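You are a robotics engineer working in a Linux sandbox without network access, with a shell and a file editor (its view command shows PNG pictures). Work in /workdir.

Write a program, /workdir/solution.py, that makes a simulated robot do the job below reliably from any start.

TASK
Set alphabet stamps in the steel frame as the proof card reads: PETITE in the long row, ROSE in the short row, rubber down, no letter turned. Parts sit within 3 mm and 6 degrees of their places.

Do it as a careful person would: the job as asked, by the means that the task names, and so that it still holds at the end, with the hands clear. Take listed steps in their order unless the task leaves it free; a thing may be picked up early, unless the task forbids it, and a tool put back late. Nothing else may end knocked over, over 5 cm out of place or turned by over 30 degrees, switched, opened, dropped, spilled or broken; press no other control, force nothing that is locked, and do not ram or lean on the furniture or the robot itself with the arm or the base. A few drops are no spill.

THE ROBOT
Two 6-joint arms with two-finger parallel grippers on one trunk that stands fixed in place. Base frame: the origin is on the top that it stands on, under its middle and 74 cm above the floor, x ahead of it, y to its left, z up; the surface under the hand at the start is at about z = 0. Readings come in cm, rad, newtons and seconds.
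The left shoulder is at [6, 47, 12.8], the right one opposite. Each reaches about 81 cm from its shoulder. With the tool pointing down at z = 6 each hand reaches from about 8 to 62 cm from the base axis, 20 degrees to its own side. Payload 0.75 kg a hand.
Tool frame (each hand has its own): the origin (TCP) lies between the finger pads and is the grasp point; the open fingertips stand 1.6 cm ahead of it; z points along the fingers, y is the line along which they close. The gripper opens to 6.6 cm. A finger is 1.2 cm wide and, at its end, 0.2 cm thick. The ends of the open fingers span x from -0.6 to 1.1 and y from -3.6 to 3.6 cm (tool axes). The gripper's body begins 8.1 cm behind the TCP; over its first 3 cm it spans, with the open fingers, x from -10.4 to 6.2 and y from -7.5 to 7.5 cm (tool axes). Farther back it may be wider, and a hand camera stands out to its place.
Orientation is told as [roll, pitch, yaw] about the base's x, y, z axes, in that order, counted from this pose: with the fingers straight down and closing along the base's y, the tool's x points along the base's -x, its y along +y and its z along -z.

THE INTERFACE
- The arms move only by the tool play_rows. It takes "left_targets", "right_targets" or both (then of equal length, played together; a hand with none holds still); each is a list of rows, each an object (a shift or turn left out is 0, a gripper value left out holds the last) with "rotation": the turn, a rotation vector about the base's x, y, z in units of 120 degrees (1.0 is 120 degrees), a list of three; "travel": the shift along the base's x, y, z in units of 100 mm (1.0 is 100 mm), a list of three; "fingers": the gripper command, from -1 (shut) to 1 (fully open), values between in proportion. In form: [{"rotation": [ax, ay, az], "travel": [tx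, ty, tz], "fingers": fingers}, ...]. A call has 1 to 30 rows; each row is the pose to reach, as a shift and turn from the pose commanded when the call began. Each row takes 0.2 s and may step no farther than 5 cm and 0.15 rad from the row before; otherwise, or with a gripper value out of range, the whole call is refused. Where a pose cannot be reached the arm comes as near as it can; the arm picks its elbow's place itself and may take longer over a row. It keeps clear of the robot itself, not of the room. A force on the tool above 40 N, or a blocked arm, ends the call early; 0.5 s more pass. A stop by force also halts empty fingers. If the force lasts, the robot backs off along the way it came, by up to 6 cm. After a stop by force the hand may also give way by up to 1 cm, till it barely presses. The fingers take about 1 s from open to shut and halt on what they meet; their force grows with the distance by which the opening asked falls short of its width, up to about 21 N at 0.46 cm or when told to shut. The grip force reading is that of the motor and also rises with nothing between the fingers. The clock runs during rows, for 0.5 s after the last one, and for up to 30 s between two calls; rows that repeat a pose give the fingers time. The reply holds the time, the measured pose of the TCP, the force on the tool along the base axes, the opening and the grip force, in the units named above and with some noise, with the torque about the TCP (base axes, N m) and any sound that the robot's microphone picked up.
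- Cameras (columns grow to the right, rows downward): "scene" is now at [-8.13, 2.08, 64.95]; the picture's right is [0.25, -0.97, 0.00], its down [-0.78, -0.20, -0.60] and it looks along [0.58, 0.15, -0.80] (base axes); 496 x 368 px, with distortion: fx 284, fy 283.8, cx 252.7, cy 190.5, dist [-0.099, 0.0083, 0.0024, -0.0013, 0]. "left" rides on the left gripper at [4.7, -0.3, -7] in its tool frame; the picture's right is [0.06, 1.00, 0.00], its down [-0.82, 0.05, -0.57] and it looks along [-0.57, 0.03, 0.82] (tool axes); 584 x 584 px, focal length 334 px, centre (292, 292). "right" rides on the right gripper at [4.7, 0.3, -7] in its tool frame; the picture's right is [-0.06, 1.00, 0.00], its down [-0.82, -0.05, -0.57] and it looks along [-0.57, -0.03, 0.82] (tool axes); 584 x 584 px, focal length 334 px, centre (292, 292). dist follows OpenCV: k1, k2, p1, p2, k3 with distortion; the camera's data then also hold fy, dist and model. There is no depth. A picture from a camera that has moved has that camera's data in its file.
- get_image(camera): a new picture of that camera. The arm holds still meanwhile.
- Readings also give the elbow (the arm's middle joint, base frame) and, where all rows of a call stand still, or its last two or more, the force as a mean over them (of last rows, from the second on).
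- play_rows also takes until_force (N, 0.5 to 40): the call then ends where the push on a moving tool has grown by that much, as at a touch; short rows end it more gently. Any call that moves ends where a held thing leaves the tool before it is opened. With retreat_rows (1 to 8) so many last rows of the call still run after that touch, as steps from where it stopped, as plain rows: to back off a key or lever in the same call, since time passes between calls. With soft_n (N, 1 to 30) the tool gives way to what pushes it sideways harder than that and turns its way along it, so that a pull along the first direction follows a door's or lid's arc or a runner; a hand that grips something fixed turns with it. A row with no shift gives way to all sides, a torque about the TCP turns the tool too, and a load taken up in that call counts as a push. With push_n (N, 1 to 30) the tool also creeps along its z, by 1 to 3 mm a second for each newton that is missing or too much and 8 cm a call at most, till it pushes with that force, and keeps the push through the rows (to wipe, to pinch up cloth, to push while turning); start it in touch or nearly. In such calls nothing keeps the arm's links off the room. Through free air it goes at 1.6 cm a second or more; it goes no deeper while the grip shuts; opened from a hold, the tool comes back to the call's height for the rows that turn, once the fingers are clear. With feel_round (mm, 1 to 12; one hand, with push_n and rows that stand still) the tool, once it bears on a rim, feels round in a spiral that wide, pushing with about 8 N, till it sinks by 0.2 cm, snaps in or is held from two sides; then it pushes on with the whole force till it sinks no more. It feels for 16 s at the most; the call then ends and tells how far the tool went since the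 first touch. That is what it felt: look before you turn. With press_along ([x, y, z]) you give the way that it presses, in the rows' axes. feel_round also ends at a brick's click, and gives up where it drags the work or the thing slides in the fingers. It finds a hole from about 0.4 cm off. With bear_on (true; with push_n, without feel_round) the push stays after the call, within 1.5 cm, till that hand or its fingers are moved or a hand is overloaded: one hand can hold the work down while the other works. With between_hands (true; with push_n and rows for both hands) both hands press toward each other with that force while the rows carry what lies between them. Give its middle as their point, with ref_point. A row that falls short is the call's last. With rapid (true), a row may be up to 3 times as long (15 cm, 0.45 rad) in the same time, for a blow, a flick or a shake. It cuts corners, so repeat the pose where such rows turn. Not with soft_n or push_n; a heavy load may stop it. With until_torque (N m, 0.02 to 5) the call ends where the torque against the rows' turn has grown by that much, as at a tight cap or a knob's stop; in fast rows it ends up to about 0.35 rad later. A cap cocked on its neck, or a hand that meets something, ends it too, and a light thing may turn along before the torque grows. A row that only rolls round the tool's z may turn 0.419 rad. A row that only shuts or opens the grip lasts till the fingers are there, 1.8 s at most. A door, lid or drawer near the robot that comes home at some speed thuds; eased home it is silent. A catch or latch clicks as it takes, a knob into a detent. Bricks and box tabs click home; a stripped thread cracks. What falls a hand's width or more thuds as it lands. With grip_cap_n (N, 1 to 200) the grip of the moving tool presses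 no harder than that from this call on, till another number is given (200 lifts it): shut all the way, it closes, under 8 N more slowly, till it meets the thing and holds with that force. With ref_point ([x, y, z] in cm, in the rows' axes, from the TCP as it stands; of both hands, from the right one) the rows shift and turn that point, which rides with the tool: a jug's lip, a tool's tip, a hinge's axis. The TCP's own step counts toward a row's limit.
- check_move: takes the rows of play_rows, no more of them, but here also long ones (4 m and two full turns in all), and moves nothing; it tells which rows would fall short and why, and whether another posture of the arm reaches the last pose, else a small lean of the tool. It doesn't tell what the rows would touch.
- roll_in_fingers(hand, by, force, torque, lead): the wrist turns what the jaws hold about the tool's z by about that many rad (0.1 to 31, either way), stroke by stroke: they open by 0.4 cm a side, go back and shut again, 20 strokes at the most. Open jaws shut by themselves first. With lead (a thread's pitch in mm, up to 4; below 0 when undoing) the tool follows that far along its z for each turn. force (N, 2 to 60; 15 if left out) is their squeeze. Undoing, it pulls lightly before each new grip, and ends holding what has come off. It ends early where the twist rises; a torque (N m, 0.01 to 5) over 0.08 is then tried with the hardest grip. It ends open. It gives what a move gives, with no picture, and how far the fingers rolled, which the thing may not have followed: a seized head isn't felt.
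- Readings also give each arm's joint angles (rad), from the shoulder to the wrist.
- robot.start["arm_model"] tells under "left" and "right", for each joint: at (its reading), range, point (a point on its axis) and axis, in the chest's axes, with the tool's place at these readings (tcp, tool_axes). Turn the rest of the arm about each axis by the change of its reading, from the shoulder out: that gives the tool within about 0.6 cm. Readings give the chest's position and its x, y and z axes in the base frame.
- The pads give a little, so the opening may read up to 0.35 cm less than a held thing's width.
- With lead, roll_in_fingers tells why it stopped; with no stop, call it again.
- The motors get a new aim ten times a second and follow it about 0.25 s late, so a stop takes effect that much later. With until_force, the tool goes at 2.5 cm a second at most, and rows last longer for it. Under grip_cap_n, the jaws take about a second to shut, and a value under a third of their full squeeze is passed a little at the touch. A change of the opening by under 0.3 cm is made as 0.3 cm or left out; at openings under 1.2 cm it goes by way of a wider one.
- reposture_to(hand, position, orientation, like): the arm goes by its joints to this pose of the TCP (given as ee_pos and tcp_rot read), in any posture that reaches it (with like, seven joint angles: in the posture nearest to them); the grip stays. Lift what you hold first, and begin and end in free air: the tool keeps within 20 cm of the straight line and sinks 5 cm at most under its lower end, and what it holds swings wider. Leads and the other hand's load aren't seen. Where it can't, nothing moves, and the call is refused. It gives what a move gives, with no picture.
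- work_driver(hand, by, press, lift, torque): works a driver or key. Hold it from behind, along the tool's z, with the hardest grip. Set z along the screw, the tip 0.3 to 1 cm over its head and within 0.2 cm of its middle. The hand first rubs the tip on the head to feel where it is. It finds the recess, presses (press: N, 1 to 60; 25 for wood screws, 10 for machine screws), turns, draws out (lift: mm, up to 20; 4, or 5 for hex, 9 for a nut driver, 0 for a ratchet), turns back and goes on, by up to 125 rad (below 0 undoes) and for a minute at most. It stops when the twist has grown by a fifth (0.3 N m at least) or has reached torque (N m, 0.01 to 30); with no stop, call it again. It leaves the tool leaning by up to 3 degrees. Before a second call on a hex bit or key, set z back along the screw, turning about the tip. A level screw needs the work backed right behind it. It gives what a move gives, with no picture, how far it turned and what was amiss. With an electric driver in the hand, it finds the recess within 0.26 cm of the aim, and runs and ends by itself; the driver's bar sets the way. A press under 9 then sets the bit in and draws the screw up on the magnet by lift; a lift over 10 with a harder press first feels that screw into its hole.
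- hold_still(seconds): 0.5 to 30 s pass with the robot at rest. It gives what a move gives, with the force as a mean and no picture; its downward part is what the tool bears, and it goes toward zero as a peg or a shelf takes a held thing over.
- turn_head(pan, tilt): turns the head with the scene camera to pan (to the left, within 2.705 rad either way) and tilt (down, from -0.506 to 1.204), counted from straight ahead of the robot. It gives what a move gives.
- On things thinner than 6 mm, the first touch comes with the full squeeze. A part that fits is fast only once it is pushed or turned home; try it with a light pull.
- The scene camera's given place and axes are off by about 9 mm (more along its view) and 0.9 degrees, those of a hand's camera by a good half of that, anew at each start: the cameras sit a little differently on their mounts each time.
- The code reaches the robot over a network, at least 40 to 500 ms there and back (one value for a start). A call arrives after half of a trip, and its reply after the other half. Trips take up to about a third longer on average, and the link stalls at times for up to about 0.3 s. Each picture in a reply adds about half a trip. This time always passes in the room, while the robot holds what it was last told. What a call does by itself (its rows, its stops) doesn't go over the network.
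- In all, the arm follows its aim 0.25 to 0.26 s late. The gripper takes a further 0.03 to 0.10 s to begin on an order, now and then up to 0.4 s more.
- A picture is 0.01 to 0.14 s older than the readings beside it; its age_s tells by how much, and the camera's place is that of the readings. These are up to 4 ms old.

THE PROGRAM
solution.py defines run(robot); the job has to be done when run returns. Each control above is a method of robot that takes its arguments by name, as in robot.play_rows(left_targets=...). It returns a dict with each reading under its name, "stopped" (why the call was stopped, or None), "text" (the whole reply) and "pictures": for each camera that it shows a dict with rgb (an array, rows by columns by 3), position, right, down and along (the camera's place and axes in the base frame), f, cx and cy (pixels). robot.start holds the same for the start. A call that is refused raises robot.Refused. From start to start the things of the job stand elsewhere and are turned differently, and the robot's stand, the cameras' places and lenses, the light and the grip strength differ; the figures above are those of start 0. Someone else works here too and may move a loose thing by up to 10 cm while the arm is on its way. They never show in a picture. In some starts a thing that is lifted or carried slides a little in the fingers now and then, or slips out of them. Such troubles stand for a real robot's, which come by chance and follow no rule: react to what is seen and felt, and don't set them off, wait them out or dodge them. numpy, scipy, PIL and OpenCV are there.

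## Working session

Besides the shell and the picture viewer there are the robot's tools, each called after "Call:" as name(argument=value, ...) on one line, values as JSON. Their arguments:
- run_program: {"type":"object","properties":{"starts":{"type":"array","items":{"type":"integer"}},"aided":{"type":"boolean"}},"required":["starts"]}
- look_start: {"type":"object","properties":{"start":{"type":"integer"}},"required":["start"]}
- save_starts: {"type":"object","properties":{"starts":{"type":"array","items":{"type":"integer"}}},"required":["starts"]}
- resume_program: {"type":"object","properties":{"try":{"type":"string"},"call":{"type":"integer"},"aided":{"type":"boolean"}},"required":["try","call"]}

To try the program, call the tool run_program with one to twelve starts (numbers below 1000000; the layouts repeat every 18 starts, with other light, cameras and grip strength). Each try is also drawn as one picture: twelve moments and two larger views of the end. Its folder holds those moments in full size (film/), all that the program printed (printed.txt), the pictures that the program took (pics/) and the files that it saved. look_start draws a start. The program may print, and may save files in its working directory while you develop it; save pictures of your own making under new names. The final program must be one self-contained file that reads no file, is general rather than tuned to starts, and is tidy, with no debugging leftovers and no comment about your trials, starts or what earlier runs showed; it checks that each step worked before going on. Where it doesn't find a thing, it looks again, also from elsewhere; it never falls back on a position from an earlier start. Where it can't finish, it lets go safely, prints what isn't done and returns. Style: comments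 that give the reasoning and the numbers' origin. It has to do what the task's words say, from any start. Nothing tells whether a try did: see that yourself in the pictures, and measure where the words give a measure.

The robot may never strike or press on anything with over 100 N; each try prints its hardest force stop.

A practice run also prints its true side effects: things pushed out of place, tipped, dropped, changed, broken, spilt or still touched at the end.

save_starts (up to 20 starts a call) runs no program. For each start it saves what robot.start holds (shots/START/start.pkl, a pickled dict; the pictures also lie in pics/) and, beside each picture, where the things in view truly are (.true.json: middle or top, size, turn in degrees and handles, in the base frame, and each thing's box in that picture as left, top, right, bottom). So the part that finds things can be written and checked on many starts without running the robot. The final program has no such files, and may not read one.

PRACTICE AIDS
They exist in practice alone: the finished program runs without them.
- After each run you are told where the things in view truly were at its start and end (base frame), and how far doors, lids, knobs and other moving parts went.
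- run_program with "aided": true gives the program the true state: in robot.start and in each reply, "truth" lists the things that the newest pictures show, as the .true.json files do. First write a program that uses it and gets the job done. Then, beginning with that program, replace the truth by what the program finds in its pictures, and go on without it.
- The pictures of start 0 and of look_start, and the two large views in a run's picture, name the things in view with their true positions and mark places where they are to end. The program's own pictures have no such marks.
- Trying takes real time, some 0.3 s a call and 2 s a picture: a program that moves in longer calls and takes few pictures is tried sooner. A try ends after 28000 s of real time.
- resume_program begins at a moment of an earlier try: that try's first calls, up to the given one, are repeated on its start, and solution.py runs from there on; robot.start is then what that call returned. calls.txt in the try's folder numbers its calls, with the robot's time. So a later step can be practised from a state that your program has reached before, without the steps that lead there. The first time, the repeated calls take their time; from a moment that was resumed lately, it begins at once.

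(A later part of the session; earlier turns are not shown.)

```bash
cd /workdir && cat src/10_head.py src/20_things.py src/30_poses.py | cut -c1-220
```

```text
"""Set the alphabet stamps in the steel frame: PETITE in the long row, ROSE in the short one.

1. The scene camera finds the frame, the proof card, the craft board and the free table.
2. Each hand camera looks at the frame and sweeps its side of the table.  That reads the
   letters and also calibrates the arm, whose readings are several degrees off.
3. Stamp by stamp, a grasp is planned that keeps the gripper clear of everything else.  A stamp
   that lies on its side, is hemmed in, or is out of reach of the arm that serves its pocket is
   first set down on a free spot and grasped anew.
4. The hand camera sees the held stamp and the frame in one picture and guides it in.
5. Every step is checked by eye, and the whole setting is read once more at the end.

Lengths are in cm and angles in rad.  Poses are 4 x 4 matrices in the base frame.
"""

from collections import namedtuple
from functools import lru_cache
from heapq import heappop, heappush
from itertools import product

import cv2
import numpy as np

# ---------------------------------------------------------------------------------------------
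# The things of the job.  Their sizes are measured from hand-camera pictures.
# ---------------------------------------------------------------------------------------------

# Stamp axes: origin in the middle, z toward the lettered end, x and y to the letter's right and top.
STAMP_HALF = np.array([1.1, 1.1, 2.3])
RUBBER_THICKNESS = 0.3
STAMP_CORNERS = np.array(list(product((-1, 1), repeat=3))) * STAMP_HALF

# Frame axes: origin under the plate's middle, x along the reading direction, y from the label
# toward the long row.  A stamp whose letter is not turned has the axes of the frame.
ROWS = (("PETITE", 3.5), ("ROSE", -2.3))  # the word and the y of its row
PITCH = 2.6
POCKET_HALF = 1.12
RIM_HALF = (1.72, 1.62)  # from an end pocket's middle to the outside of the wall
PLATE_HALF = (9.96, 6.37)
LABEL = (-5.015, 5.015, -5.925, -4.5)  # x from, x to, y from, y to
FLOOR_Z, LEDGE_Z, RIM_Z = 0.8, 2.3, 2.4  # the pocket's mouth is a ledge just below the rim

Pocket = namedtuple("Pocket", "letter x y")
POCKETS = [Pocket(letter, (k - (len(word) - 1) / 2) * PITCH, y)
           for word, y in ROWS for k, letter in enumerate(word)]

BOARD_HALF = np.array([37.0, 14.5])
BOARD_Z = 0.6

# The proof card leans back on a low stand.  Its axes lie like the frame's.
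CARD_CORNERS = np.array([[-11, -3.33, 0.96], [11, -3.33, 0.96], [11, 2.79, 12.45], [-11, 2.79, 12.45]])

REVERSIBLE = ("I", "O")  # half a turn shifts their outlines by only 0.2 to 0.4 mm

# Outlines of the letters on the stamps' tops, in 0.1 mm; "/" begins a hole.  B, C, F, L and Q
# are not needed, but have to be told from their look-alikes.
GLYPHS = {
    "B": "-65,71 -67,68 -65,64 -51,62 -49,60 -48,56 -48,-55 -51,-59 -65,-61 -66,-64 -66,-67 "
         "-60,-69 20,-68 39,-64 51,-58 57,-53 63,-44 66,-32 65,-20 59,-8 51,-1 36,3 33,6 34,9 "
         "47,17 53,28 55,42 52,52 49,58 43,63 35,66 15,70 / -15,0 11,0 23,-5 29,-11 32,-25 "
         "31,-41 29,-47 22,-55 9,-58 -13,-57 -15,-56 -17,-50 -17,-7 / -14,60 8,59 14,57 19,51 "
         "22,42 21,27 18,18 13,13 4,10 -10,10 -16,13 -17,55",
    "C": "-42,53 -53,41 -58,30 -61,18 -62,6 -61,-15 -59,-24 -52,-38 -46,-46 -38,-53 -25,-60 "
         "-1,-65 11,-65 35,-62 53,-57 54,-53 55,-28 53,-25 48,-25 46,-27 43,-47 33,-52 21,-55 "
         "5,-55 -10,-50 -20,-43 -27,-30 -32,-5 -31,15 -28,28 -23,42 -14,51 -7,55 7,58 19,58 "
         "30,55 41,50 43,46 45,32 50,31 53,34 51,60 21,67 -4,67 -20,64 -33,59",
    "E": "-66,70 -67,67 -65,64 -54,63 -49,59 -49,-56 -51,-59 -65,-61 -67,-64 -67,-67 -61,-68 "
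         "56,-67 58,-63 59,-33 56,-30 51,-31 47,-51 42,-57 -14,-58 -18,-55 -18,-6 -17,-3 17,-2 "
         "21,-5 24,-18 29,-19 32,-15 32,15 30,23 26,24 23,23 21,10 18,8 -13,8 -17,10 -17,59 "
         "-14,61 36,59 39,57 42,38 48,36 51,38 50,69 47,71",
    "F": "-65,76 -67,72 -66,69 -50,66 -46,62 -47,-62 -49,-65 -64,-68 -65,-73 -60,-76 12,-75 "
         "14,-70 12,-68 -9,-65 -12,-62 -12,-14 -11,-11 -7,-10 24,-10 27,-14 29,-29 32,-31 37,-30 "
         "39,-27 39,19 37,21 29,19 27,5 24,2 -6,1 -10,2 -12,5 -12,61 -10,64 -7,65 44,63 47,61 "
         "49,38 52,36 56,35 60,39 59,75 56,77",
    "I": "-35,77 -37,75 -35,69 -21,67 -18,63 -18,-56 -19,-62 -36,-66 -37,-71 -33,-73 33,-73 "
         "35,-70 34,-66 19,-63 16,-60 16,49 17,66 33,69 35,71 35,75 29,77",
    "L": "-66,72 -68,69 -66,65 -52,63 -49,59 -49,-55 -53,-59 -66,-61 -68,-63 -67,-66 57,-67 "
         "59,-63 62,-30 59,-25 55,-25 52,-27 45,-53 43,-55 -14,-57 -17,-54 -17,61 -12,64 2,65 "
         "5,67 4,71 1,72",
    "O": "-29,58 -40,53 -49,45 -59,28 -62,1 -60,-18 -55,-33 -49,-41 -38,-51 -17,-59 -2,-60 "
         "16,-59 36,-51 50,-37 55,-28 59,-14 60,0 59,17 53,37 47,45 39,52 19,60 -7,62 / -7,55 "
         "8,54 16,51 23,45 29,35 33,13 33,-12 29,-32 25,-41 18,-47 12,-51 3,-53 -6,-53 -14,-51 "
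         "-25,-43 -33,-26 -35,-13 -35,11 -31,36 -22,49",
    "P": "-64,77 -67,74 -66,70 -50,67 -47,64 -47,10 -47,-60 -51,-65 -63,-67 -65,-69 -64,-72 "
         "-60,-75 10,-75 13,-71 11,-67 -7,-65 -12,-61 -13,-19 -8,-15 18,-15 35,-11 45,-7 52,0 "
         "61,14 63,25 63,38 59,55 46,67 34,72 9,77 / -7,66 6,65 19,61 25,52 28,42 28,25 25,9 "
         "18,1 3,-4 -8,-4 -11,-3 -13,0 -13,59 -11,64",
    "Q": "-45,63 -53,54 -59,43 -62,27 -63,17 -60,-8 -56,-19 -49,-30 -41,-37 -30,-42 -2,-48 "
         "14,-65 25,-72 32,-75 45,-75 60,-72 62,-69 61,-65 52,-64 44,-61 36,-54 29,-45 30,-41 "
         "42,-34 49,-27 55,-16 58,-6 60,7 60,25 57,40 51,54 42,63 34,68 19,74 11,75 -19,75 "
         "-33,71 / -8,67 3,68 13,65 23,57 29,46 32,24 31,-5 27,-22 21,-31 16,-35 1,-40 -14,-37 "
         "-25,-28 -31,-18 -34,-3 -34,27 -30,48 -22,61",
    "R": "-67,64 -66,59 -55,57 -51,50 -52,-47 -55,-53 -66,-55 -66,-60 -64,-61 -11,-61 -8,-59 "
         "-10,-55 -21,-52 -24,-47 -23,-10 -21,-7 -8,-7 -3,-12 26,-56 29,-60 67,-60 68,-58 67,-55 "
         "57,-53 51,-48 23,-9 24,-4 38,6 45,18 47,28 46,37 43,47 38,52 23,61 3,65 -65,65 / "
         "-20,56 4,55 12,51 17,45 19,31 18,20 15,11 9,5 -4,2 -18,2 -23,4 -23,51",
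    "S": "40,73 7,77 -16,76 -32,71 -44,60 -49,51 -51,34 -49,21 -43,11 -33,1 -25,-3 8,-15 20,-21 "
         "27,-29 29,-39 25,-52 17,-60 6,-63 -16,-63 -29,-58 -37,-52 -39,-47 -42,-30 -44,-27 "
         "-49,-27 -52,-32 -52,-63 -49,-68 -16,-74 11,-74 23,-71 32,-66 44,-56 50,-42 51,-30 "
         "51,-16 46,-5 38,5 25,13 -17,29 -25,36 -28,46 -25,56 -19,63 -4,67 9,66 25,61 29,55 "
         "32,40 36,38 40,38 42,42 42,70",
    "T": "-66,71 -68,67 -68,36 -66,33 -61,33 -59,36 -57,55 -55,59 -19,61 -17,59 -16,-55 -20,-59 "
         "-38,-61 -39,-66 -35,-68 34,-68 37,-67 37,-64 35,-61 19,-59 15,-55 15,57 19,61 54,59 "
         "56,55 58,36 60,33 65,33 67,38 66,70 63,71",
}


# ---------------------------------------------------------------------------------------------
# Poses and boxes
# ---------------------------------------------------------------------------------------------

def pose_of(rotation=None, position=(0, 0, 0)):
    pose = np.eye(4)
    if rotation is not None:
        pose[:3, :3] = rotation
    pose[:3, 3] = position
    return pose


def shift(x=0.0, y=0.0, z=0.0):
    return pose_of(position=(x, y, z))


def turn_x(angle):
    c, s = np.cos(angle), np.sin(angle)
    return np.array([[1, 0, 0, 0], [0, c, -s, 0], [0, s, c, 0], [0, 0, 0, 1.0]])


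def turn_y(angle):
    c, s = np.cos(angle), np.sin(angle)
    return np.array([[c, 0, s, 0], [0, 1, 0, 0], [-s, 0, c, 0], [0, 0, 0, 1.0]])


def turn_z(angle):
    c, s = np.cos(angle), np.sin(angle)
    return np.array([[c, -s, 0, 0], [s, c, 0, 0], [0, 0, 1, 0], [0, 0, 0, 1.0]])


def rotation_of(vector):
    return cv2.Rodrigues(np.array(vector, float))[0]


def vector_of(rotation):
    """Rotation vector; worked out directly for small turns, which OpenCV rounds to zero."""
    if np.trace(rotation[:3, :3]) > 2.9999:
        return (rotation - rotation.T)[[2, 0, 1], [1, 2, 0]] / 2
    return cv2.Rodrigues(np.ascontiguousarray(rotation[:3, :3]))[0].ravel()


def inverse(pose):
    return pose_of(pose[:3, :3].T, -pose[:3, 3] @ pose[:3, :3])


def carry(pose, points):
    return np.asarray(points) @ pose[:3, :3].T + pose[:3, 3]


def nudged(pose, step, pivot=None):
    """The pose turned about the pivot by step[:3], then shifted by step[3:] (base axes)."""
    pivot = pose[:3, 3] if pivot is None else pivot
    rotation = rotation_of(step[:3])
    return pose_of(rotation, pivot - rotation @ pivot + step[3:]) @ pose


def step_between(start, end):
    """The step for which nudged(start, step) is end."""
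    return np.r_[vector_of(end[:3, :3] @ start[:3, :3].T), end[:3, 3] - start[:3, 3]]


def apart(a, b):
    return np.linalg.norm(a[:2, 3] - b[:2, 3])


def angle_between(a, b):
    return np.linalg.norm(step_between(a, b)[:3])


def yaw_of(pose):
    return np.arctan2(pose[1, 0], pose[0, 0])


def wrapped(angle):
    return (angle + np.pi) % (2 * np.pi) - np.pi


def unit(vectors):
    return vectors / (np.linalg.norm(vectors, axis=-1, keepdims=True) + 1e-12)


def spaced(span, step):
    return np.linspace(*span, int(np.ceil((span[1] - span[0]) / step)) + 1)


def grid(xs, ys, z=0.0):
    """Points of a level plane, indexed [y, x]."""
    x, y = np.meshgrid(xs, ys)
    return np.stack([x, y, np.full(x.shape, z)], -1)


Box = namedtuple("Box", "pose half")


def frame_boxes(frame):
    boxes = [Box(frame @ shift(z=FLOOR_Z / 2), np.array([*PLATE_HALF, FLOOR_Z / 2]))]
    for word, y in ROWS:
        half = np.array([(len(word) - 1) / 2 * PITCH + RIM_HALF[0], RIM_HALF[1], RIM_Z / 2])
        boxes.append(Box(frame @ shift(0, y, RIM_Z / 2), half))
    return boxes


def card_boxes(card):
    rise = CARD_CORNERS[2] - CARD_CORNERS[1]
    sheet = card @ shift(*CARD_CORNERS.mean(0)) @ turn_x(np.arctan2(rise[2], rise[1]))
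    return [Box(sheet @ shift(z=-0.2), np.array([11.0, np.linalg.norm(rise) / 2, 0.3])),
            Box(card @ shift(z=0.8), np.array([9.0, 3.9, 0.8]))]


def seat(frame, pocket):
    """The pose of a stamp that is properly set in this pocket."""
    return frame @ shift(pocket.x, pocket.y, FLOOR_Z + STAMP_HALF[2])
```

```bash
cd /workdir && cat src/40_edges.py src/45_scene.py
```

```text
# ---------------------------------------------------------------------------------------------
# Pictures, and fitting a model's edges to them
# ---------------------------------------------------------------------------------------------

def camera_pose(picture):
    u, _, v = np.linalg.svd(np.stack([picture[axis] for axis in ("right", "down", "along")], 1))
    return pose_of(u @ v, picture["position"])


def lookup(image, pixels, interpolation=cv2.INTER_LINEAR):
    """Values of an image at an array of (column, row) positions."""
    shape = pixels.shape[:-1]
    table = pixels.astype(np.float32).reshape(shape[0], -1, 2)
    values = cv2.remap(image, table, None, interpolation, borderMode=cv2.BORDER_REPLICATE)
    return values.reshape(shape + image.shape[2:])


class View:
    """A pinhole picture with the best known pose of its camera."""

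    def __init__(self, rgb, focal, centre, pose):
        smooth = cv2.GaussianBlur(rgb.astype(np.float32), (0, 0), 0.7)  # calms the grain
        red, green, blue = cv2.split(smooth)
        greyness = -1.5 * (cv2.absdiff(green, red) + cv2.absdiff(green, blue))
        self.image = cv2.merge([red, green, blue, greyness])
        self.focal = focal
        self.centre = np.array(centre) - 0.5  # array indices count from the first pixel's middle
        self.pose = pose
        self.blind = np.ones(rgb.shape[:2], np.uint8)  # the border, and later the fingers
        self.blind[4:-4, 4:-4] = 0

    def local(self, points):
        return (points - self.pose[:3, 3]) @ self.pose[:3, :3]

    def project(self, points):
        local = self.local(points)
        return local[..., :2] / np.maximum(local[..., 2:], 0.05) * self.focal + self.centre

    def cast(self, pixels, z):
        """Where the rays through these pixels meet the level plane at height z."""
        flat = (np.asarray(pixels) - self.centre) / self.focal
        rays = np.concatenate([flat, np.ones_like(flat[..., :1])], -1) @ self.pose[:3, :3].T
        return self.pose[:3, 3] + rays * (z - self.pose[2, 3]) / np.minimum(rays[..., 2:], -1e-3)

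    def colours(self, points):
        return lookup(self.image, self.project(points))[..., :3]

    def hide(self, corners):
        """Leave out what lies behind the convex body with these corners."""
        hull = cv2.convexHull(np.rint(self.project(corners)).astype(np.int32))
        cv2.fillConvexPoly(self.blind, hull, 1)
        cv2.polylines(self.blind, [hull], True, 1, 7)

    def sees(self, points, boxes=()):
        """Which points are in the picture and hidden by neither the fingers nor the boxes."""
        seen = lookup(self.blind, self.project(points), cv2.INTER_NEAREST) == 0
        seen &= self.local(points)[..., 2] > 2
        for box in boxes:
            back = inverse(box.pose)
            eye = carry(back, self.pose[:3, 3])
            rays = carry(back, points) - eye + 1e-9
            low, high = (-box.half - eye) / rays, (box.half - eye) / rays
            enter, leave = np.minimum(low, high).max(-1), np.maximum(low, high).min(-1)
            seen &= (enter > leave) | (enter > 0.98) | (leave < 0)  # 0.98: not its own surface
        return seen


# What an edge looks like: any change of colour, or brighter or greyer on its left as seen.
ANY, BRIGHTER, GREYER = range(3)
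EDGE_CONTRAST = 7  # grey levels over two pixels; well above the smoothed grain

Edges = namedtuple("Edges", "points tangents kinds")
Fit = namedtuple("Fit", "pose share count information")


def line_edges(corners, spacing, kind, closed=False):
    """Points along a chain of straight edges."""
    corners = np.array(corners, float)
    if closed:
        corners = np.vstack([corners, corners[:1]])
    parts = []
    for start, end in zip(corners[:-1], corners[1:]):
        count = int(round(np.linalg.norm(end - start) / spacing))
        along = (np.arange(count)[:, None] + 0.5) / max(count, 1)
        parts.append(Edges(start + along * (end - start), np.tile(unit(end - start), (count, 1)),
                           np.full(count, kind)))
    return joined(parts)


def joined(parts):
    return Edges(*(np.concatenate(field) for field in zip(*parts)))


def chosen(edges, mask):
    return Edges(*(field[mask] for field in edges))


def rectangle(x0, x1, y0, y1, z):
    return [(x0, y0, z), (x1, y0, z), (x1, y1, z), (x0, y1, z)]


def outline(half_x, half_y, z, spacing):
    return line_edges(rectangle(-half_x, half_x, -half_y, half_y, z), spacing, ANY, True).points


def best_placement(view, features, patches, places, yaws):
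    """The level pose at which a model best matches an image of features, and the match.  The model
    is a list of (points, the features they should have).  The grid given is refined three times."""
    points = np.concatenate([patch.reshape(-1, 3) for patch, _ in patches])
    weights = np.concatenate([np.tile(look * 3 / patch.size, patch.size // 3) for patch, look in patches])
    steps = np.array([places[0, 1, 0] - places[0, 0, 0]] * 2 + [yaws[1] - yaws[0]])
    for blur in (2.0, 1.2, 0.8, 0.8):
        image = cv2.GaussianBlur(features, (0, 0), blur)
        places = places.reshape(-1, 1, 3)
        scores = np.array([lookup(image, view.project(places + carry(turn_z(yaw), points)))
                           .reshape(len(places), -1) @ weights for yaw in yaws])
        turn, place = np.unravel_index(np.argmax(scores), scores.shape)
        (x, y, z), yaw = places[place, 0], yaws[turn]
        xs, ys, yaws = np.array([[x], [y], [yaw]]) + np.outer(steps, np.linspace(-1.5, 1.5, 9))
        places, steps = grid(xs, ys, z), 0.4 * steps
    return shift(x, y, z) @ turn_z(yaw), scores.max()


def edge_responses(view, pose, edges, pivot, reach):
    """Contrast across each edge point, in half-pixel steps out to `reach` pixels on both sides,
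    and how many pixels the point moves that way for a step of the pose."""
    points = carry(pose, edges.points)
    pixels = view.project(points)
    along = unit(view.project(points + 0.02 * edges.tangents @ pose[:3, :3].T) - pixels)
    across = np.stack([along[:, 1], -along[:, 0]], 1)
    probes = pixels[:, None] + np.arange(-reach - 1, reach + 1.01, 0.5)[:, None] * across[:, None]
    profile = sum(lookup(view.image, probes + k * along[:, None]) for k in (-1.5, 0, 1.5)) / 3
    change = profile[:, 4:] - profile[:, :-4]
    contrast = np.choose(edges.kinds[:, None], [np.linalg.norm(change[..., :3], axis=2) * 0.8,
                                                change[..., :3].mean(2), change[..., 3]])
    local = view.local(points)
    pull = np.c_[across, -(across * local[:, :2]).sum(1) / local[:, 2]] * view.focal / local[:, 2:]
    pull = pull @ view.pose[:3, :3].T
    return contrast, np.c_[np.cross(points - pivot, pull), pull]


def search_edges(view, pose, edges, spread, pivot, seed=0):
    """Coarse alignment.  Poses are drawn around the guess, and the draw narrows around those
    that put the most edge points on contrast, so that single false edges cannot trap it."""
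    random = np.random.default_rng(seed)
    for scale in (1.0, 0.35):
        visible = chosen(edges, view.sees(carry(pose, edges.points)))
        if len(visible.points) < 12:
            break
        visible = chosen(visible, slice(None, None, 1 + len(visible.points) // 200))
        sigma = scale * np.array(spread)
        slopes = edge_responses(view, pose, visible, pivot, 1)[1]
        reach = int(np.clip(2.5 * np.median(np.linalg.norm(slopes * sigma, axis=1)), 5, 50))
        contrast = edge_responses(view, pose, visible, pivot, reach)[0]
        contrast = np.clip(contrast / (3.5 * EDGE_CONTRAST), 0, 1).astype(np.float32)
        mean, covariance = np.zeros(6), np.diag(sigma ** 2)
        for k in range(7):
            smooth = cv2.GaussianBlur(contrast, (0, 1), max(1.5, reach / 4 * 0.72 ** k))
            steps = random.multivariate_normal(mean, covariance, 1500 if k == 0 else 600)
            columns = np.clip(2 * (steps @ slopes.T + reach) + 0.5, 0, 4 * reach).astype(int)
            best = steps[np.argsort(-smooth[np.arange(len(smooth)), columns].sum(1))[:20]]
            mean, covariance = best.mean(0), 1.5 * np.cov(best.T)
        pose = nudged(pose, mean, pivot)
    return pose


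def fit_edges(view, guess, edges, spread, pivot=None, boxes=(), start=None, reaches=(5, 3.5, 2.5)):
    """Least-squares pose from the nearest edges.  `spread` is how far the guess may be off (turns
    about the pivot, then shifts); `share` tells how much of the visible model was confirmed."""
    pivot = guess[:3, 3] if pivot is None else pivot
    pose = guess if start is None else start
    edges = chosen(edges, view.sees(carry(pose, edges.points), boxes))
    if len(edges.points) < 12:
        return Fit(guess, 0.0, 0, np.zeros((6, 6)))
    prior = np.diag(np.array(spread, float) ** -2)
    rows = np.arange(len(edges.points))
    for reach in reaches:
        contrast, slopes = edge_responses(view, pose, edges, pivot, reach)
        offsets = np.arange(-reach + 0.5, reach - 0.49, 0.5)
        middle = contrast[:, 1:-1]
        peaks = middle * ((middle >= contrast[:, 2:]) & (middle > contrast[:, :-2]))
        best = np.argmax(peaks * np.exp(-(offsets / reach) ** 2), 1)
        before, at, after = (contrast[rows, best + k] for k in range(3))
        found = offsets[best] + 0.25 * (before - after) / np.minimum(before - 2 * at + after, -1e-3)
        usable = peaks[rows, best] > EDGE_CONTRAST
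        moved = pose @ inverse(guess)
        drift = np.r_[vector_of(moved), carry(moved, pivot) - pivot]
        step = np.zeros(6)
        for width in (0.5, 0.3, 0.2, 0.2):  # outliers are weighted down ever harder
            # The factor 4 stands for half a pixel of error in each edge point.
            weights = 4 * usable / (1 + ((found - slopes @ step) / (width * reach)) ** 2)
            information = slopes.T @ (slopes * weights[:, None])
            step = np.linalg.solve(information + prior, slopes.T @ (weights * found) - prior @ drift)
        pose = nudged(pose, step, pivot)
    confirmed = usable & (np.abs(found - slopes @ step) < 1.2)
    return Fit(pose, confirmed.mean(), int(confirmed.sum()), information)


def locate(view, guess, edges, spread, pivot=None, boxes=(), good=0.8, tries=3):
    """Fit from the guess; while that is not convincing, search more widely."""
    pivot = guess[:3, 3] if pivot is None else pivot
    best = fit_edges(view, guess, edges, spread, pivot, boxes)
    for seed in range(tries):
        if best.share >= good:
            break
        unhidden = chosen(edges, view.sees(carry(guess, edges.points), boxes)) if boxes else edges
        if len(unhidden.points) < 12:
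            break
        start = search_edges(view, guess, unhidden, spread, pivot, seed)
        best = max(best, fit_edges(view, guess, edges, spread, pivot, boxes, start),
                   key=lambda fit: fit.share)
    return best


@lru_cache(None)
def frame_markings():
    """The label and the steel rims, which are brighter than what lies around them."""
    parts = [line_edges(rectangle(*LABEL, FLOOR_Z), 0.45, BRIGHTER, True)]
    for word, y in ROWS:
        x = (len(word) - 1) / 2 * PITCH + RIM_HALF[0]
        outside = rectangle(-x, x, y - RIM_HALF[1], y + RIM_HALF[1], RIM_Z)
        parts.append(line_edges(outside, 0.4, BRIGHTER, True))
    for _, x, y in POCKETS:
        mouth = rectangle(x - POCKET_HALF, x + POCKET_HALF, y - POCKET_HALF, y + POCKET_HALF, LEDGE_Z)
        parts.append(line_edges(mouth[::-1], 0.55, BRIGHTER, True))
    return joined(parts)


def frame_edges(view, frame):
    x, y = PLATE_HALF
    plate = line_edges(rectangle(-x, x, -y, y, FLOOR_Z - 0.04), 0.6, GREYER, True)
    # On sides that face the camera the grey ends at the plate's foot, not at its top.
    eye = carry(inverse(frame), view.pose[:3, 3])
    plate.points[np.cross(plate.tangents, eye - plate.points)[:, 2] < 0, 2] = 0.03
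    return joined([plate, frame_markings()])


@lru_cache(None)
def glyph_outlines(letter):
    return [np.array([point.split(",") for point in loop.split()], float) / 100
            for loop in GLYPHS[letter].split("/")]


@lru_cache(None)
def block_edges(facing, letter):
    """Edges of a stamp's wooden block.  `facing` tells for each axis which face (-1, 0 for
    none, or 1) is turned to the camera."""
    low, high = -STAMP_HALF + [0, 0, RUBBER_THICKNESS], STAMP_HALF
    parts = []
    for axis, signs in product(range(3), product((-1, 1), repeat=2)):
        others = [k for k in range(3) if k != axis]
        if any(facing[k] == sign for k, sign in zip(others, signs)):
            ends = np.array([low + 0.15, high - 0.15])
            for k, sign in zip(others, signs):
                ends[:, k] = high[k] - 0.01 if sign > 0 else low[k] + 0.01  # edges are eased
            parts.append(line_edges(ends, 0.25 if axis == 2 else 0.17, ANY))
    if letter and facing[2] > 0:
        for loop in glyph_outlines(letter):
            parts.append(line_edges(np.c_[loop, np.full(len(loop), high[2])][::-1], 0.25, BRIGHTER, True))
    return joined(parts)


def stamp_edges(view, pose, letter=None):
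    eye = carry(inverse(pose), view.pose[:3, 3])
    return block_edges(tuple((np.sign(eye) * (np.abs(eye) > STAMP_HALF)).astype(int)), letter)


# ---------------------------------------------------------------------------------------------
# The scene camera: where the large things are
# ---------------------------------------------------------------------------------------------

WORK_X, WORK_Y = (4.0, 58.0), (-46.0, 74.0)  # the table, as far as the hands get over it
# Colours of the frame, the board, the table and the card, relative to the card's white.
MATERIALS = np.array([[0.37, 0.40, 0.45], [0.35, 0.51, 0.48], [0.90, 0.80, 0.67], [1.0, 1.0, 1.0]])
STEEL, GREEN, WOOD, PAPER = np.eye(4)


def scene_view(picture):
    """The picture with the lens's distortion taken out, on a canvas wide enough for its corners."""
    lens = np.array([[picture["f"], 0, picture["cx"] - 0.5],
                     [0, picture.get("fy", picture["f"]), picture["cy"] - 0.5], [0, 0, 1]])
    rows, columns = (int(1.1 * size) for size in picture["rgb"].shape[:2])
    pinhole = np.array([[picture["f"], 0, (columns - 1) / 2], [0, picture["f"], (rows - 1) / 2], [0, 0, 1]])
    table = cv2.initUndistortRectifyMap(lens, np.array(picture.get("dist", np.zeros(5)), float), None,
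                                        pinhole, (columns, rows), cv2.CV_32FC2)[0]
    view = View(lookup(picture["rgb"], table, cv2.INTER_CUBIC), picture["f"], (columns / 2, rows / 2),
                camera_pose(picture))
    view.blind |= ((table < 0) | (table > np.array(picture["rgb"].shape[1::-1]))).any(2)
    return view


def material_likeness(view):
    """How much each pixel looks like each material.  The green board, which no colour cast
    disguises, tells the colour of the light."""
    table = view.colours(grid(np.arange(*WORK_X), np.arange(*WORK_Y))).reshape(-1, 3) + 1
    greenness = table[:, 1] ** 2 / (table[:, 0] * table[:, 2])
    board = np.median(table[greenness >= np.percentile(greenness, 85)], 0)
    colours = np.log((view.image[..., :3] + 1) * (GREEN @ MATERIALS / board)).astype(np.float32)
    tints = [colours - np.log(material, dtype=np.float32) for material in MATERIALS]
    # Shade changes the brightness much and the hue little.
    return cv2.merge([np.exp(-(np.ptp(tint, axis=2) / 0.2) ** 2 - (tint.mean(2) / 0.6) ** 2) for tint in tints])


def find_on_table(view, patches, z, yaws):
    places = grid(spaced(WORK_X, 2.0), spaced(WORK_Y, 2.0), z)
    return best_placement(view, material_likeness(view), patches, places, yaws)


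def find_frame(view):
    """A dark grey plate with a light label near one edge, and nothing grey around it."""
    x, y = PLATE_HALF
    label = grid(spaced((LABEL[0] + 0.5, LABEL[1] - 0.5), 1.5), [np.mean(LABEL[2:])], FLOOR_Z)
    patches = [(outline(x - 0.5, y - 0.5, FLOOR_Z, 3), STEEL), (outline(x / 2, y / 2, FLOOR_Z, 4), STEEL / 2),
               (outline(x + 0.7, y + 0.7, FLOOR_Z / 2, 3), -STEEL), (label, (PAPER - STEEL) / 3)]
    return find_on_table(view, patches, BOARD_Z, spaced((-np.pi, np.pi), 0.2))


def find_card(view):
    """A white sheet that leans back and faces the robot."""
    sheet, (x, y, z) = card_boxes(np.eye(4))[0]
    patches = [(carry(sheet, outline(x - 0.6, y - 0.6, z, 2)), PAPER),
               (carry(sheet, outline(x + 0.6, y + 0.6, z, 2)), -PAPER)]
    return find_on_table(view, patches, BOARD_Z, spaced((-2.6, -0.6), 0.2))


def find_board(view):
    patches = [(outline(*(BOARD_HALF + offset), BOARD_Z, 8), -np.sign(offset) * GREEN / 2)
               for offset in (-3, -0.5, 0.5, 3)]
    return find_on_table(view, patches, 0.0, spaced((-2.0, -1.1), 0.1))


def find_clutter(view, board, boxes):
    """Boxes around whatever else lies on the table: what is neither wood nor the dark robot."""
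    height = 7.0  # not measured; taken as half again a stamp's
    points = grid(np.arange(*WORK_X), np.arange(WORK_Y[0] - 15, WORK_Y[1] + 15))
    odd = lookup(material_likeness(view), view.project(points)) @ WOOD < 0.15
    odd &= (np.abs(carry(inverse(board), points)[..., :2]) > BOARD_HALF + 1.5).any(2)
    odd &= view.sees(points, [Box(pose, half + 1) for pose, half in boxes])
    brightness = view.colours(points).mean(2)
    odd &= brightness > 0.6 * np.percentile(brightness, 80)
    odd = cv2.morphologyEx(odd.astype(np.uint8), cv2.MORPH_OPEN, np.ones((3, 3)))
    clutter = []
    for contour in cv2.findContours(odd, cv2.RETR_EXTERNAL, cv2.CHAIN_APPROX_SIMPLE)[0]:
        middle, size, angle = cv2.minAreaRect(contour)
        clutter.append(Box(shift(*(points[0, 0, :2] + middle), height / 2) @ turn_z(np.radians(angle)),
                           np.array([size[0] + 1, size[1] + 1, height]) / 2))
    return clutter
```

```bash
cd /workdir && cat src/50_detect.py src/60_arm.py
```

```text
# ---------------------------------------------------------------------------------------------
# Finding stamps in a hand camera's picture
# ---------------------------------------------------------------------------------------------

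Sighting = namedtuple("Sighting", "letter fit detail")  # detail: pixels per cm across the face
PLAN_SCALE = 12  # pixels per cm in a top view; what the camera resolves from the sweep's height
FACE = np.linspace(-0.98, 0.98, 40)  # samples across a stamp's top, just inside its edges


def normalised(patches):
    """Rows scaled so that their dot products are correlation coefficients."""
    return unit(patches - patches.mean(-1, keepdims=True)).astype(np.float32)


def glyph_image(letter, blur):
    """Bright face with the dark letter; 0.2 mm pixels, rows along y, the middle at (75, 75)."""
    fine = np.full((755, 755), 255, np.uint8)
    cv2.fillPoly(fine, [np.rint(loop * 250 + 377).astype(np.int32) for loop in glyph_outlines(letter)], 0)
    image = cv2.resize(fine, (151, 151), interpolation=cv2.INTER_AREA).astype(np.float32)
    return cv2.GaussianBlur(image, (0, 0), blur * 50)


def glyph_bank(points, turns, blur):
    """Every letter at every turn, sampled at these points: the (letter, turn) pairs and the rows."""
    names, rows = [], []
    for letter in GLYPHS:
        image = glyph_image(letter, blur)
        for turn in turns:
            names.append((letter, turn))
            rows.append(lookup(image, carry(turn_z(-turn), points)[..., :2] * 50 + 75).ravel())
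    return names, normalised(np.array(rows))


@lru_cache(None)
def turned_glyphs():
    """For the first match: the disc inside a face, at turns 6 degrees apart."""
    steps = np.arange(-PLAN_SCALE, PLAN_SCALE + 1) / PLAN_SCALE
    points = grid(steps, steps)
    disc = np.linalg.norm(points, axis=2) <= 1.0
    return (disc, *glyph_bank(points[disc], np.radians(np.arange(0, 360, 6)), 0.08))


@lru_cache(None)
def square_glyphs(blur):
    return glyph_bank(grid(FACE, FACE), np.arange(4) * np.pi / 2, blur)


def face_detail(view, pose):
    top = carry(pose, [0, 0, STAMP_HALF[2]])
    return view.focal / view.local(top)[2] * (unit(view.pose[:3, 3] - top) @ pose[:3, 2])


def in_plain_view(view, places, boxes=()):
    """Whether a stamp at each place would show whole, near enough and steeply enough to be found."""
    rays = view.pose[:3, 3] - places
    distances = np.linalg.norm(rays, axis=1)
    whole = view.sees(places[:, None] + STAMP_CORNERS * [1.5, 1.5, 1], boxes).all(1)
    return whole & (distances < 36) & (rays[:, 2] > 0.72 * distances)


def read_letter(view, pose):
    """Letter on the face of a stamp whose edges are known, its quarter turn, and the correlation."""
    face = view.colours(carry(pose, grid(FACE, FACE, STAMP_HALF[2]))).mean(2)
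    face /= cv2.blur(cv2.morphologyEx(face, cv2.MORPH_CLOSE, np.ones((15, 15))), (9, 9)) + 1  # shadows
    names, bank = square_glyphs(round(float(np.clip(1 / max(face_detail(view, pose), 1), 0.03, 0.12)), 2))
    scores = bank @ normalised(face.ravel())
    return (*names[np.argmax(scores)], scores.max())


def is_wood(colours):
    red, green, blue = np.moveaxis(colours, -1, 0)
    return (red > 0.97 * green) & (red < 1.5 * green) & (green > 1.04 * blue) & (red > 35)


def redness(colours):
    """About 0 for wood, steel and paper, below 0 for the board, and up to 1 for the rubber."""
    red, green, blue = np.moveaxis(np.log(colours + 10), -1, 0)  # the 10 calms the grain in the dark
    return np.minimum(red + blue - 2 * green, red - green)


def letter_guesses(view):
    """Places, turns and letters of dark marks on wood, from a top view at the stamps' height."""
    height = BOARD_Z + 2 * STAMP_HALF[2]
    reach = 1.5 * (view.pose[2, 3] - height)  # farther out the faces are seen too obliquely
    if reach < 4:
        return
    corner = np.r_[view.pose[:2, 3] - reach, height]
    size = int(2 * reach * PLAN_SCALE)
    lens = np.array([[view.focal, 0, view.centre[0]], [0, view.focal, view.centre[1]], [0, 0, 1]])
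    warp = lens @ np.c_[view.pose[:2, :3].T / PLAN_SCALE, view.local(corner)]
    plan = cv2.warpPerspective(view.image[..., :3].astype(np.uint8), warp, (size, size),
                               flags=cv2.INTER_LINEAR | cv2.WARP_INVERSE_MAP)
    blind = cv2.warpPerspective(view.blind, warp, (size, size), borderValue=1,
                                flags=cv2.INTER_NEAREST | cv2.WARP_INVERSE_MAP)
    ground = cv2.morphologyEx(plan, cv2.MORPH_CLOSE, np.ones((9, 9)))[::2, ::2]  # wipes out strokes
    ink = (plan[::2, ::2, 0] < 0.72 * ground[..., 0]) & (blind[::2, ::2] == 0)
    ink[ink] = is_wood(ground[ink])
    density = cv2.GaussianBlur(ink.astype(np.float32), (0, 0), 0.5 * PLAN_SCALE / 2)
    peaks = (density == cv2.dilate(density, np.ones((9, 9)))) & (density > 0.1)
    disc, names, bank = turned_glyphs()
    slack = 5  # pixels between the middle of the ink and that of the face
    for row, column in 2 * np.argwhere(peaks):
        side = len(disc) + 2 * slack
        patch = cv2.getRectSubPix(plan, (side, side), (float(column), float(row))).mean(2)
        windows = np.lib.stride_tricks.sliding_window_view(patch, disc.shape)[:, :, disc]
        scores = normalised(windows) @ bank.T
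        down, right, best = np.unravel_index(np.argmax(scores), scores.shape)
        if scores.max() > 0.7:
            x, y = corner[:2] + np.array([column + right - slack, row + down - slack]) / PLAN_SCALE
            letter, turn = names[best]
            yield letter, shift(x, y, height - STAMP_HALF[2]) @ turn_z(turn)


def upright_stamps(view, surface_at):
    """Stamps that stand with a readable letter up; surface_at(x, y) tells what they stand on."""
    sightings = []
    for letter, pose in letter_guesses(view):
        middle = view.project(carry(pose, [0, 0, STAMP_HALF[2]]))
        top = view.cast(middle, surface_at(*pose[:2, 3]) + 2 * STAMP_HALF[2])
        pose[:3, 3] = top - [0, 0, STAMP_HALF[2]]
        if not view.sees(carry(pose, rectangle(-0.8, 0.8, -0.8, 0.8, STAMP_HALF[2]))).all():
            continue
        spread = [0.01, 0.01, 0.1, 0.5, 0.5, 0.5]
        fit = fit_edges(view, pose, stamp_edges(view, pose, letter), spread, reaches=(4, 3, 2))
        read, turn, score = read_letter(view, fit.pose)
        if (read, turn) != (letter, 0):
            pose = fit.pose @ turn_z(turn)
            fit = fit_edges(view, pose, stamp_edges(view, pose, read), spread, reaches=(3, 2))
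            letter, turn, score = read_letter(view, fit.pose)
        # The print on the label and the card matches some letters, too, but has no block round it.
        if score > 0.85 and fit.share > 0.6 and all(apart(fit.pose, s.fit.pose) > 1 for s in sightings):
            fit = fit._replace(pose=fit.pose @ turn_z(turn))
            sightings.append(Sighting(letter, fit, face_detail(view, fit.pose)))
    return sightings


def toppled_guesses(view, surface_at, boxes):
    """Poses of stamps whose rubber shows, other than at the foot of the known boxes: as a red
    stripe at the end of a light side, or as a red square on top."""
    red = redness(view.image[..., :3]) * (view.blind == 0)
    _, _, stats, centres = cv2.connectedComponentsWithStats((red > 0.25).astype(np.uint8))
    centres = centres[1:][stats[1:, cv2.CC_STAT_AREA] > 10]
    if not len(centres):
        return
    spots = view.cast(centres, 0.0)
    new = view.sees(spots - [0, 0, 0.3], [Box(pose, half + 0.4) for pose, half in boxes])
    centres = centres[new & (np.linalg.norm(spots - view.pose[:3, 3], axis=1) < 42)]
    if not len(centres):
        return
    light = np.log(view.image[..., 1] + 10)
    features = cv2.merge([np.clip(2.5 * red, 0, 1), np.tanh(12 * (light - cv2.blur(light, (15, 15))))])
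    rubber, lighter = np.eye(2)
    side, across = shift(x=STAMP_HALF[2]), np.linspace(-0.8, 0.8, 5)  # from the stripe's middle
    lying = [(grid([0], across), rubber), (carry(side, outline(1.95, 0.9, 0, 0.7)), lighter),
             (carry(side, outline(2.35, 1.3, 0, 0.7)), -lighter)]
    inverted = [(grid(across, across), 2.5 * rubber), (outline(1.3, 1.3, 0, 0.7), -2 * rubber)]
    stances = ((lying, 2 * STAMP_HALF[0], side @ shift(z=-STAMP_HALF[0]) @ turn_y(np.pi / 2)),
               (inverted, 2 * STAMP_HALF[2], shift(z=-STAMP_HALF[2]) @ turn_y(np.pi)))
    for centre in centres:
        ground = surface_at(*view.cast(centre, 2.0)[:2])
        for patches, height, body in stances:
            places = grid(spaced((-1.2, 1.2), 0.3), spaced((-1.2, 1.2), 0.3)) + view.cast(centre, ground + height)
            pose, score = best_placement(view, features, patches, places, spaced((-np.pi, np.pi), 0.14))
            if score > 1.6:
                yield pose @ body


def rubber_shows(view, pose):
    """Whether the rubber is red where this pose of a stamp has it, on the face best in view."""
    eye = carry(inverse(pose), view.pose[:3, 3])
    axis = np.argmax([abs(eye[0]), abs(eye[1]), -eye[2]])
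    points = np.zeros((7, 3))
    points[:, 2] = RUBBER_THICKNESS / 2 - STAMP_HALF[2]
    points[:, int(axis == 0)] = np.linspace(-0.8, 0.8, 7)
    points[:, axis] = np.sign(eye[axis]) * (STAMP_HALF[axis] - 0.05)
    return np.percentile(redness(view.colours(carry(pose, points))), 60) > 0.2


def toppled_stamps(view, surface_at, boxes):
    """Stamps that lie on a side or stand on their heads.  The letter is None unless it is in view."""
    sightings = []
    for pose in toppled_guesses(view, surface_at, boxes):
        fit = fit_edges(view, pose, stamp_edges(view, pose), [0.03, 0.03, 0.1, 0.4, 0.4, 0.03], reaches=(4, 3, 2))
        if (fit.share > 0.7 and view.sees(carry(fit.pose, STAMP_CORNERS)).sum() >= 6 and rubber_shows(view, fit.pose)
                and all(apart(fit.pose, s.fit.pose) > 2 for s in sightings)):
            letter, turn, score = read_letter(view, fit.pose)
            legible = face_detail(view, fit.pose) > 7 and score > 0.8
            sightings.append(Sighting(letter if legible else None, fit._replace(pose=fit.pose @ turn_z(turn)),
                                      view.focal / np.linalg.norm(view.local(fit.pose[:3, 3]))))
    return sightings


# ---------------------------------------------------------------------------------------------
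# The arms: kinematics and calibration
# ---------------------------------------------------------------------------------------------

# From the robot's arm model.  Joints: waist, shoulder, elbow, forearm roll, wrist, tool roll.
SHOULDERS = {"left": np.array([6.0, 47.0, 12.8]), "right": np.array([6.0, -47.0, 12.8])}
UPPER_ARM, FOREARM, HAND = (5.955, 0.0, 30.0), 30.0, 19.97
# The joints' ranges, less a margin for sag.  The elbow and the wrist also stay well bent,
# since near straight a small move of the tool takes a large one of the joints.
JOINT_LOW = np.array([-2.0, -1.5, 0.55, -2.2, 0.25, -3.0])
JOINT_HIGH = np.array([2.0, 1.19, 3.05, 2.2, 2.15, 3.0])
TOOL_DOWN = turn_y(np.pi)

# The hand cameras in the tool frame, as the robot's readings place them.
CAMERA_MOUNTS = {"left": pose_of(rotation_of([-0.490, -0.462, 1.460]), [4.717, -0.284, -7.0]),
                 "right": pose_of(rotation_of([-0.469, -0.498, 1.575]), [4.715, 0.283, -7.074])}

FULL_GAP = 6.6
PINCH = np.array([0.35, 0.0, 1.6])  # between the fingertips, which is where they bear
# Corners of one finger in the tool frame, y counted outward from its pad, as the cameras show it.
FINGER_HULL = np.array([[0.91, 0, 1.6], [-0.19, 0, 1.6], [0.85, 0.2, 1.6], [-0.19, 0.2, 1.6],
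                        [1.6, 2.1, -2.0], [2.8, 0.55, -4.0], [2.8, 2.7, -4.0], [-2.8, 0.6, -4.6],
                        [-2.8, 2.7, -4.6], [2.5, 0.6, -6.0], [2.5, 2.7, -6.0], [-2.3, 0.6, -7.3],
                        [2.0, 0.6, -7.3], [2.0, 2.7, -7.3]])
FINGER_OUTLINE = (([1.39, 1.57, -1.5], [0.78, 0.18, 1.6], 0.2), ([0.91, 0, 1.6], [-0.19, -0.01, 1.6], 0.1),
                  ([-0.19, -0.01, 1.6], [-2.3, 0.58, -4.1], 0.25))  # from, to, spacing


def finger_points(points, gap, side):
    return (np.array(points) + [0, gap / 2, 0]) * [1, side, 1]


def forward(joints):
    """Tool pose relative to the shoulder."""
    waist, shoulder, elbow, roll, wrist, spin = joints
    return (turn_z(waist) @ turn_y(shoulder) @ shift(*UPPER_ARM) @ turn_y(elbow) @ shift(z=FOREARM)
            @ turn_z(roll) @ turn_y(wrist) @ turn_z(spin) @ shift(z=HAND))


def backward(tool):
    """Joints (elbow up) for a tool pose relative to the shoulder; stretched if out of reach."""
    x, y, z = tool[:3, 3] - HAND * tool[:3, 2]
    upper, kink = np.hypot(UPPER_ARM[0], UPPER_ARM[2]), np.arctan2(UPPER_ARM[0], UPPER_ARM[2])
    cosine = (x * x + y * y + z * z - upper ** 2 - FOREARM ** 2) / (2 * upper * FOREARM)
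    bend = np.arccos(min(1.0, max(-1.0, cosine)))
    lean = np.arctan2(np.hypot(x, y), z) - np.arctan2(FOREARM * np.sin(bend), upper + FOREARM * np.cos(bend))
    waist = np.arctan2(y, x)
    rest = (turn_z(waist) @ turn_y(lean + bend)).T @ tool
    return np.array([waist, lean - kink, bend + kink, np.arctan2(rest[1, 2], rest[0, 2]),
                     np.arccos(min(1.0, rest[2, 2])), np.arctan2(rest[2, 1], -rest[2, 0])])


class ArmModel:
    """Where an arm's tool and camera truly are for given joint readings."""

    # Likely size of each error: six joint zeros, the stand's two tilts and three shifts, and what
    # is left of the camera's mounting (two tilts, three shifts) once it has seen the fingers.
    ERROR_SIZES = np.array([0.03, 0.015, 0.02, 0.06, 0.04, 0.06, 0.007, 0.007, 0.4, 0.4, 0.3,
                            0.005, 0.005, 0.1, 0.1, 0.1])

    def __init__(self, name):
        self.name = name
        self.shoulder = SHOULDERS[name]
        self.mount = CAMERA_MOUNTS[name]
        self.gains = np.ones(3, np.float32)
        self.set_errors(np.zeros(len(self.ERROR_SIZES)))

    def set_errors(self, errors):
        self.errors = errors
        self.stand = pose_of(rotation_of([*errors[6:8], 0]), self.shoulder + errors[8:11])
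        self.flange = pose_of(rotation_of([*errors[11:13], 0]), errors[13:16])

    def tool_at(self, joints):
        return self.stand @ forward(joints + self.errors[:6]) @ self.flange

    def joints_for(self, tool):
        return backward(inverse(self.stand) @ tool @ inverse(self.flange)) - self.errors[:6]

    def reaches(self, tool, margin=0.0):
        joints = self.joints_for(tool)
        margins = margin * np.array([1, 0.2, 0.2, 1, 1, 1])  # corrections are mostly turns
        return bool(np.all(joints > JOINT_LOW + margins) and np.all(joints < JOINT_HIGH - margins))

    def joints_of_picture(self, picture):
        """The camera's pose is the steadiest of the readings, so the joints are taken from it."""
        return backward(shift(*-self.shoulder) @ camera_pose(picture) @ inverse(CAMERA_MOUNTS[self.name]))

    def error_slopes(self, joints, point):
        """Step of a point that rides with the camera, for a unit change of each error."""
        links = (None, None, UPPER_ARM, (0, 0, FOREARM), None, None)
        pose, hinges = self.stand, []
        for angle, axis, link in zip(joints + self.errors[:6], (2, 1, 1, 2, 1, 2), links):
            pose = pose @ shift(*link) if link else pose
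            hinges.append((pose[:3, axis], pose[:3, 3]))
            pose = pose @ (turn_z if axis == 2 else turn_y)(angle)
        columns = [np.r_[axis, np.cross(axis, point - origin)] for axis, origin in hinges]
        for part in (self.stand, pose @ shift(z=HAND)):
            columns += [np.r_[part[:3, k], np.cross(part[:3, k], point - part[:3, 3])] for k in range(2)]
            columns += [np.r_[0, 0, 0, part[:3, k]] for k in range(3)]
        return np.array(columns).T

    def view(self, picture, gap):
        tool = self.tool_at(self.joints_of_picture(picture))
        view = View(picture["rgb"] * self.gains, picture["f"], (picture["cx"], picture["cy"]), tool @ self.mount)
        for side in (-1, 1):
            view.hide(carry(tool, finger_points(FINGER_HULL, gap, side)))
        return view

    def calibrate_mount(self, pictures):
        """Place the camera by the open fingers.  In the mean of several pictures they alone are sharp."""
        first = pictures[0]
        mean = np.mean([picture["rgb"] for picture in pictures], 0)
        view = View(mean, first["f"], (first["cx"], first["cy"]), CAMERA_MOUNTS[self.name])
        edges = joined([line_edges(finger_points([start, end], FULL_GAP, side)[::-side], spacing, BRIGHTER)
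                        for side in (-1, 1) for start, end, spacing in FINGER_OUTLINE])
        fit = locate(view, np.eye(4), edges, [0.008] * 3 + [0.5] * 3, view.pose[:3, 3], good=0.9, tries=8)
        self.mount = inverse(fit.pose) @ view.pose
        return fit.share > 0.7

    def balance_white(self, view, frame):
        """Take out the camera's colour cast by the frame's label, most of which is bare paper."""
        label = carry(frame, grid(spaced(LABEL[:2], 0.2), spaced(LABEL[2:], 0.2), FLOOR_Z))
        seen = view.sees(label)
        if seen.mean() > 0.5:
            white = np.percentile(view.colours(label)[seen], 75, axis=0) / self.gains
            self.gains = (white.mean() / white).astype(np.float32)


class Calibration:
    """Adjusts both arms' errors, and the places of the frame and the stamps that they saw, until
    all pictures agree with one another and everything stands level at its known height."""

    MODEL_NOISE = np.diag(np.array([0.002] * 3 + [0.03] * 3) ** 2)  # what the arm model leaves over

    def __init__(self, models):
        self.models = models
        self.marks = []  # poses
        self.height_known = []
        self.sightings = []

    def add_mark(self, pose, height=None):
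        self.marks.append(shift(*pose[:2, 3], pose[2, 3] if height is None else height) @ turn_z(yaw_of(pose)))
        self.height_known.append(height is not None)
        return len(self.marks) - 1

    def add_sighting(self, model, picture, view, mark, fit):
        weight = np.linalg.inv(np.linalg.inv(fit.information + 1e-3 * np.eye(6)) + self.MODEL_NOISE)
        self.sightings.append((model, model.joints_of_picture(picture), mark, inverse(view.pose) @ fit.pose, weight))

    def solve(self, rounds=3):
        size = len(ArmModel.ERROR_SIZES)
        first_mark = size * len(self.models)
        for k in range(rounds):
            stiffness = np.concatenate([ArmModel.ERROR_SIZES ** -2] * len(self.models)
                                       + [[0.01, 0.01, 0.01, 1e8 if known else 0.01] for known in self.height_known])
            normal, pull = np.diag(stiffness), np.zeros(len(stiffness))
            pull[:first_mark] = -stiffness[:first_mark] * np.concatenate([m.errors for m in self.models])
            for model, joints, mark, in_camera, weight in self.sightings:
                seen = model.tool_at(joints) @ model.mount @ in_camera
                miss = step_between(seen, self.marks[mark])
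                slopes = np.c_[model.error_slopes(joints, seen[:3, 3]), -np.eye(6)[:, 2:]]
                where = np.r_[size * self.models.index(model) + np.arange(size), first_mark + 4 * mark + np.arange(4)]
                if k > 0:  # by now only a false sighting is far off
                    weight = weight / (1 + miss @ weight @ miss / 20)
                normal[np.ix_(where, where)] += slopes.T @ weight @ slopes
                pull[where] += slopes.T @ weight @ miss
            step = np.linalg.solve(normal, pull)
            for model, change in zip(self.models, step[:first_mark].reshape(-1, size)):
                model.set_errors(model.errors + change)
            for mark, change in enumerate(step[first_mark:].reshape(-1, 4)):
                self.marks[mark] = nudged(self.marks[mark], np.r_[0, 0, change])
```

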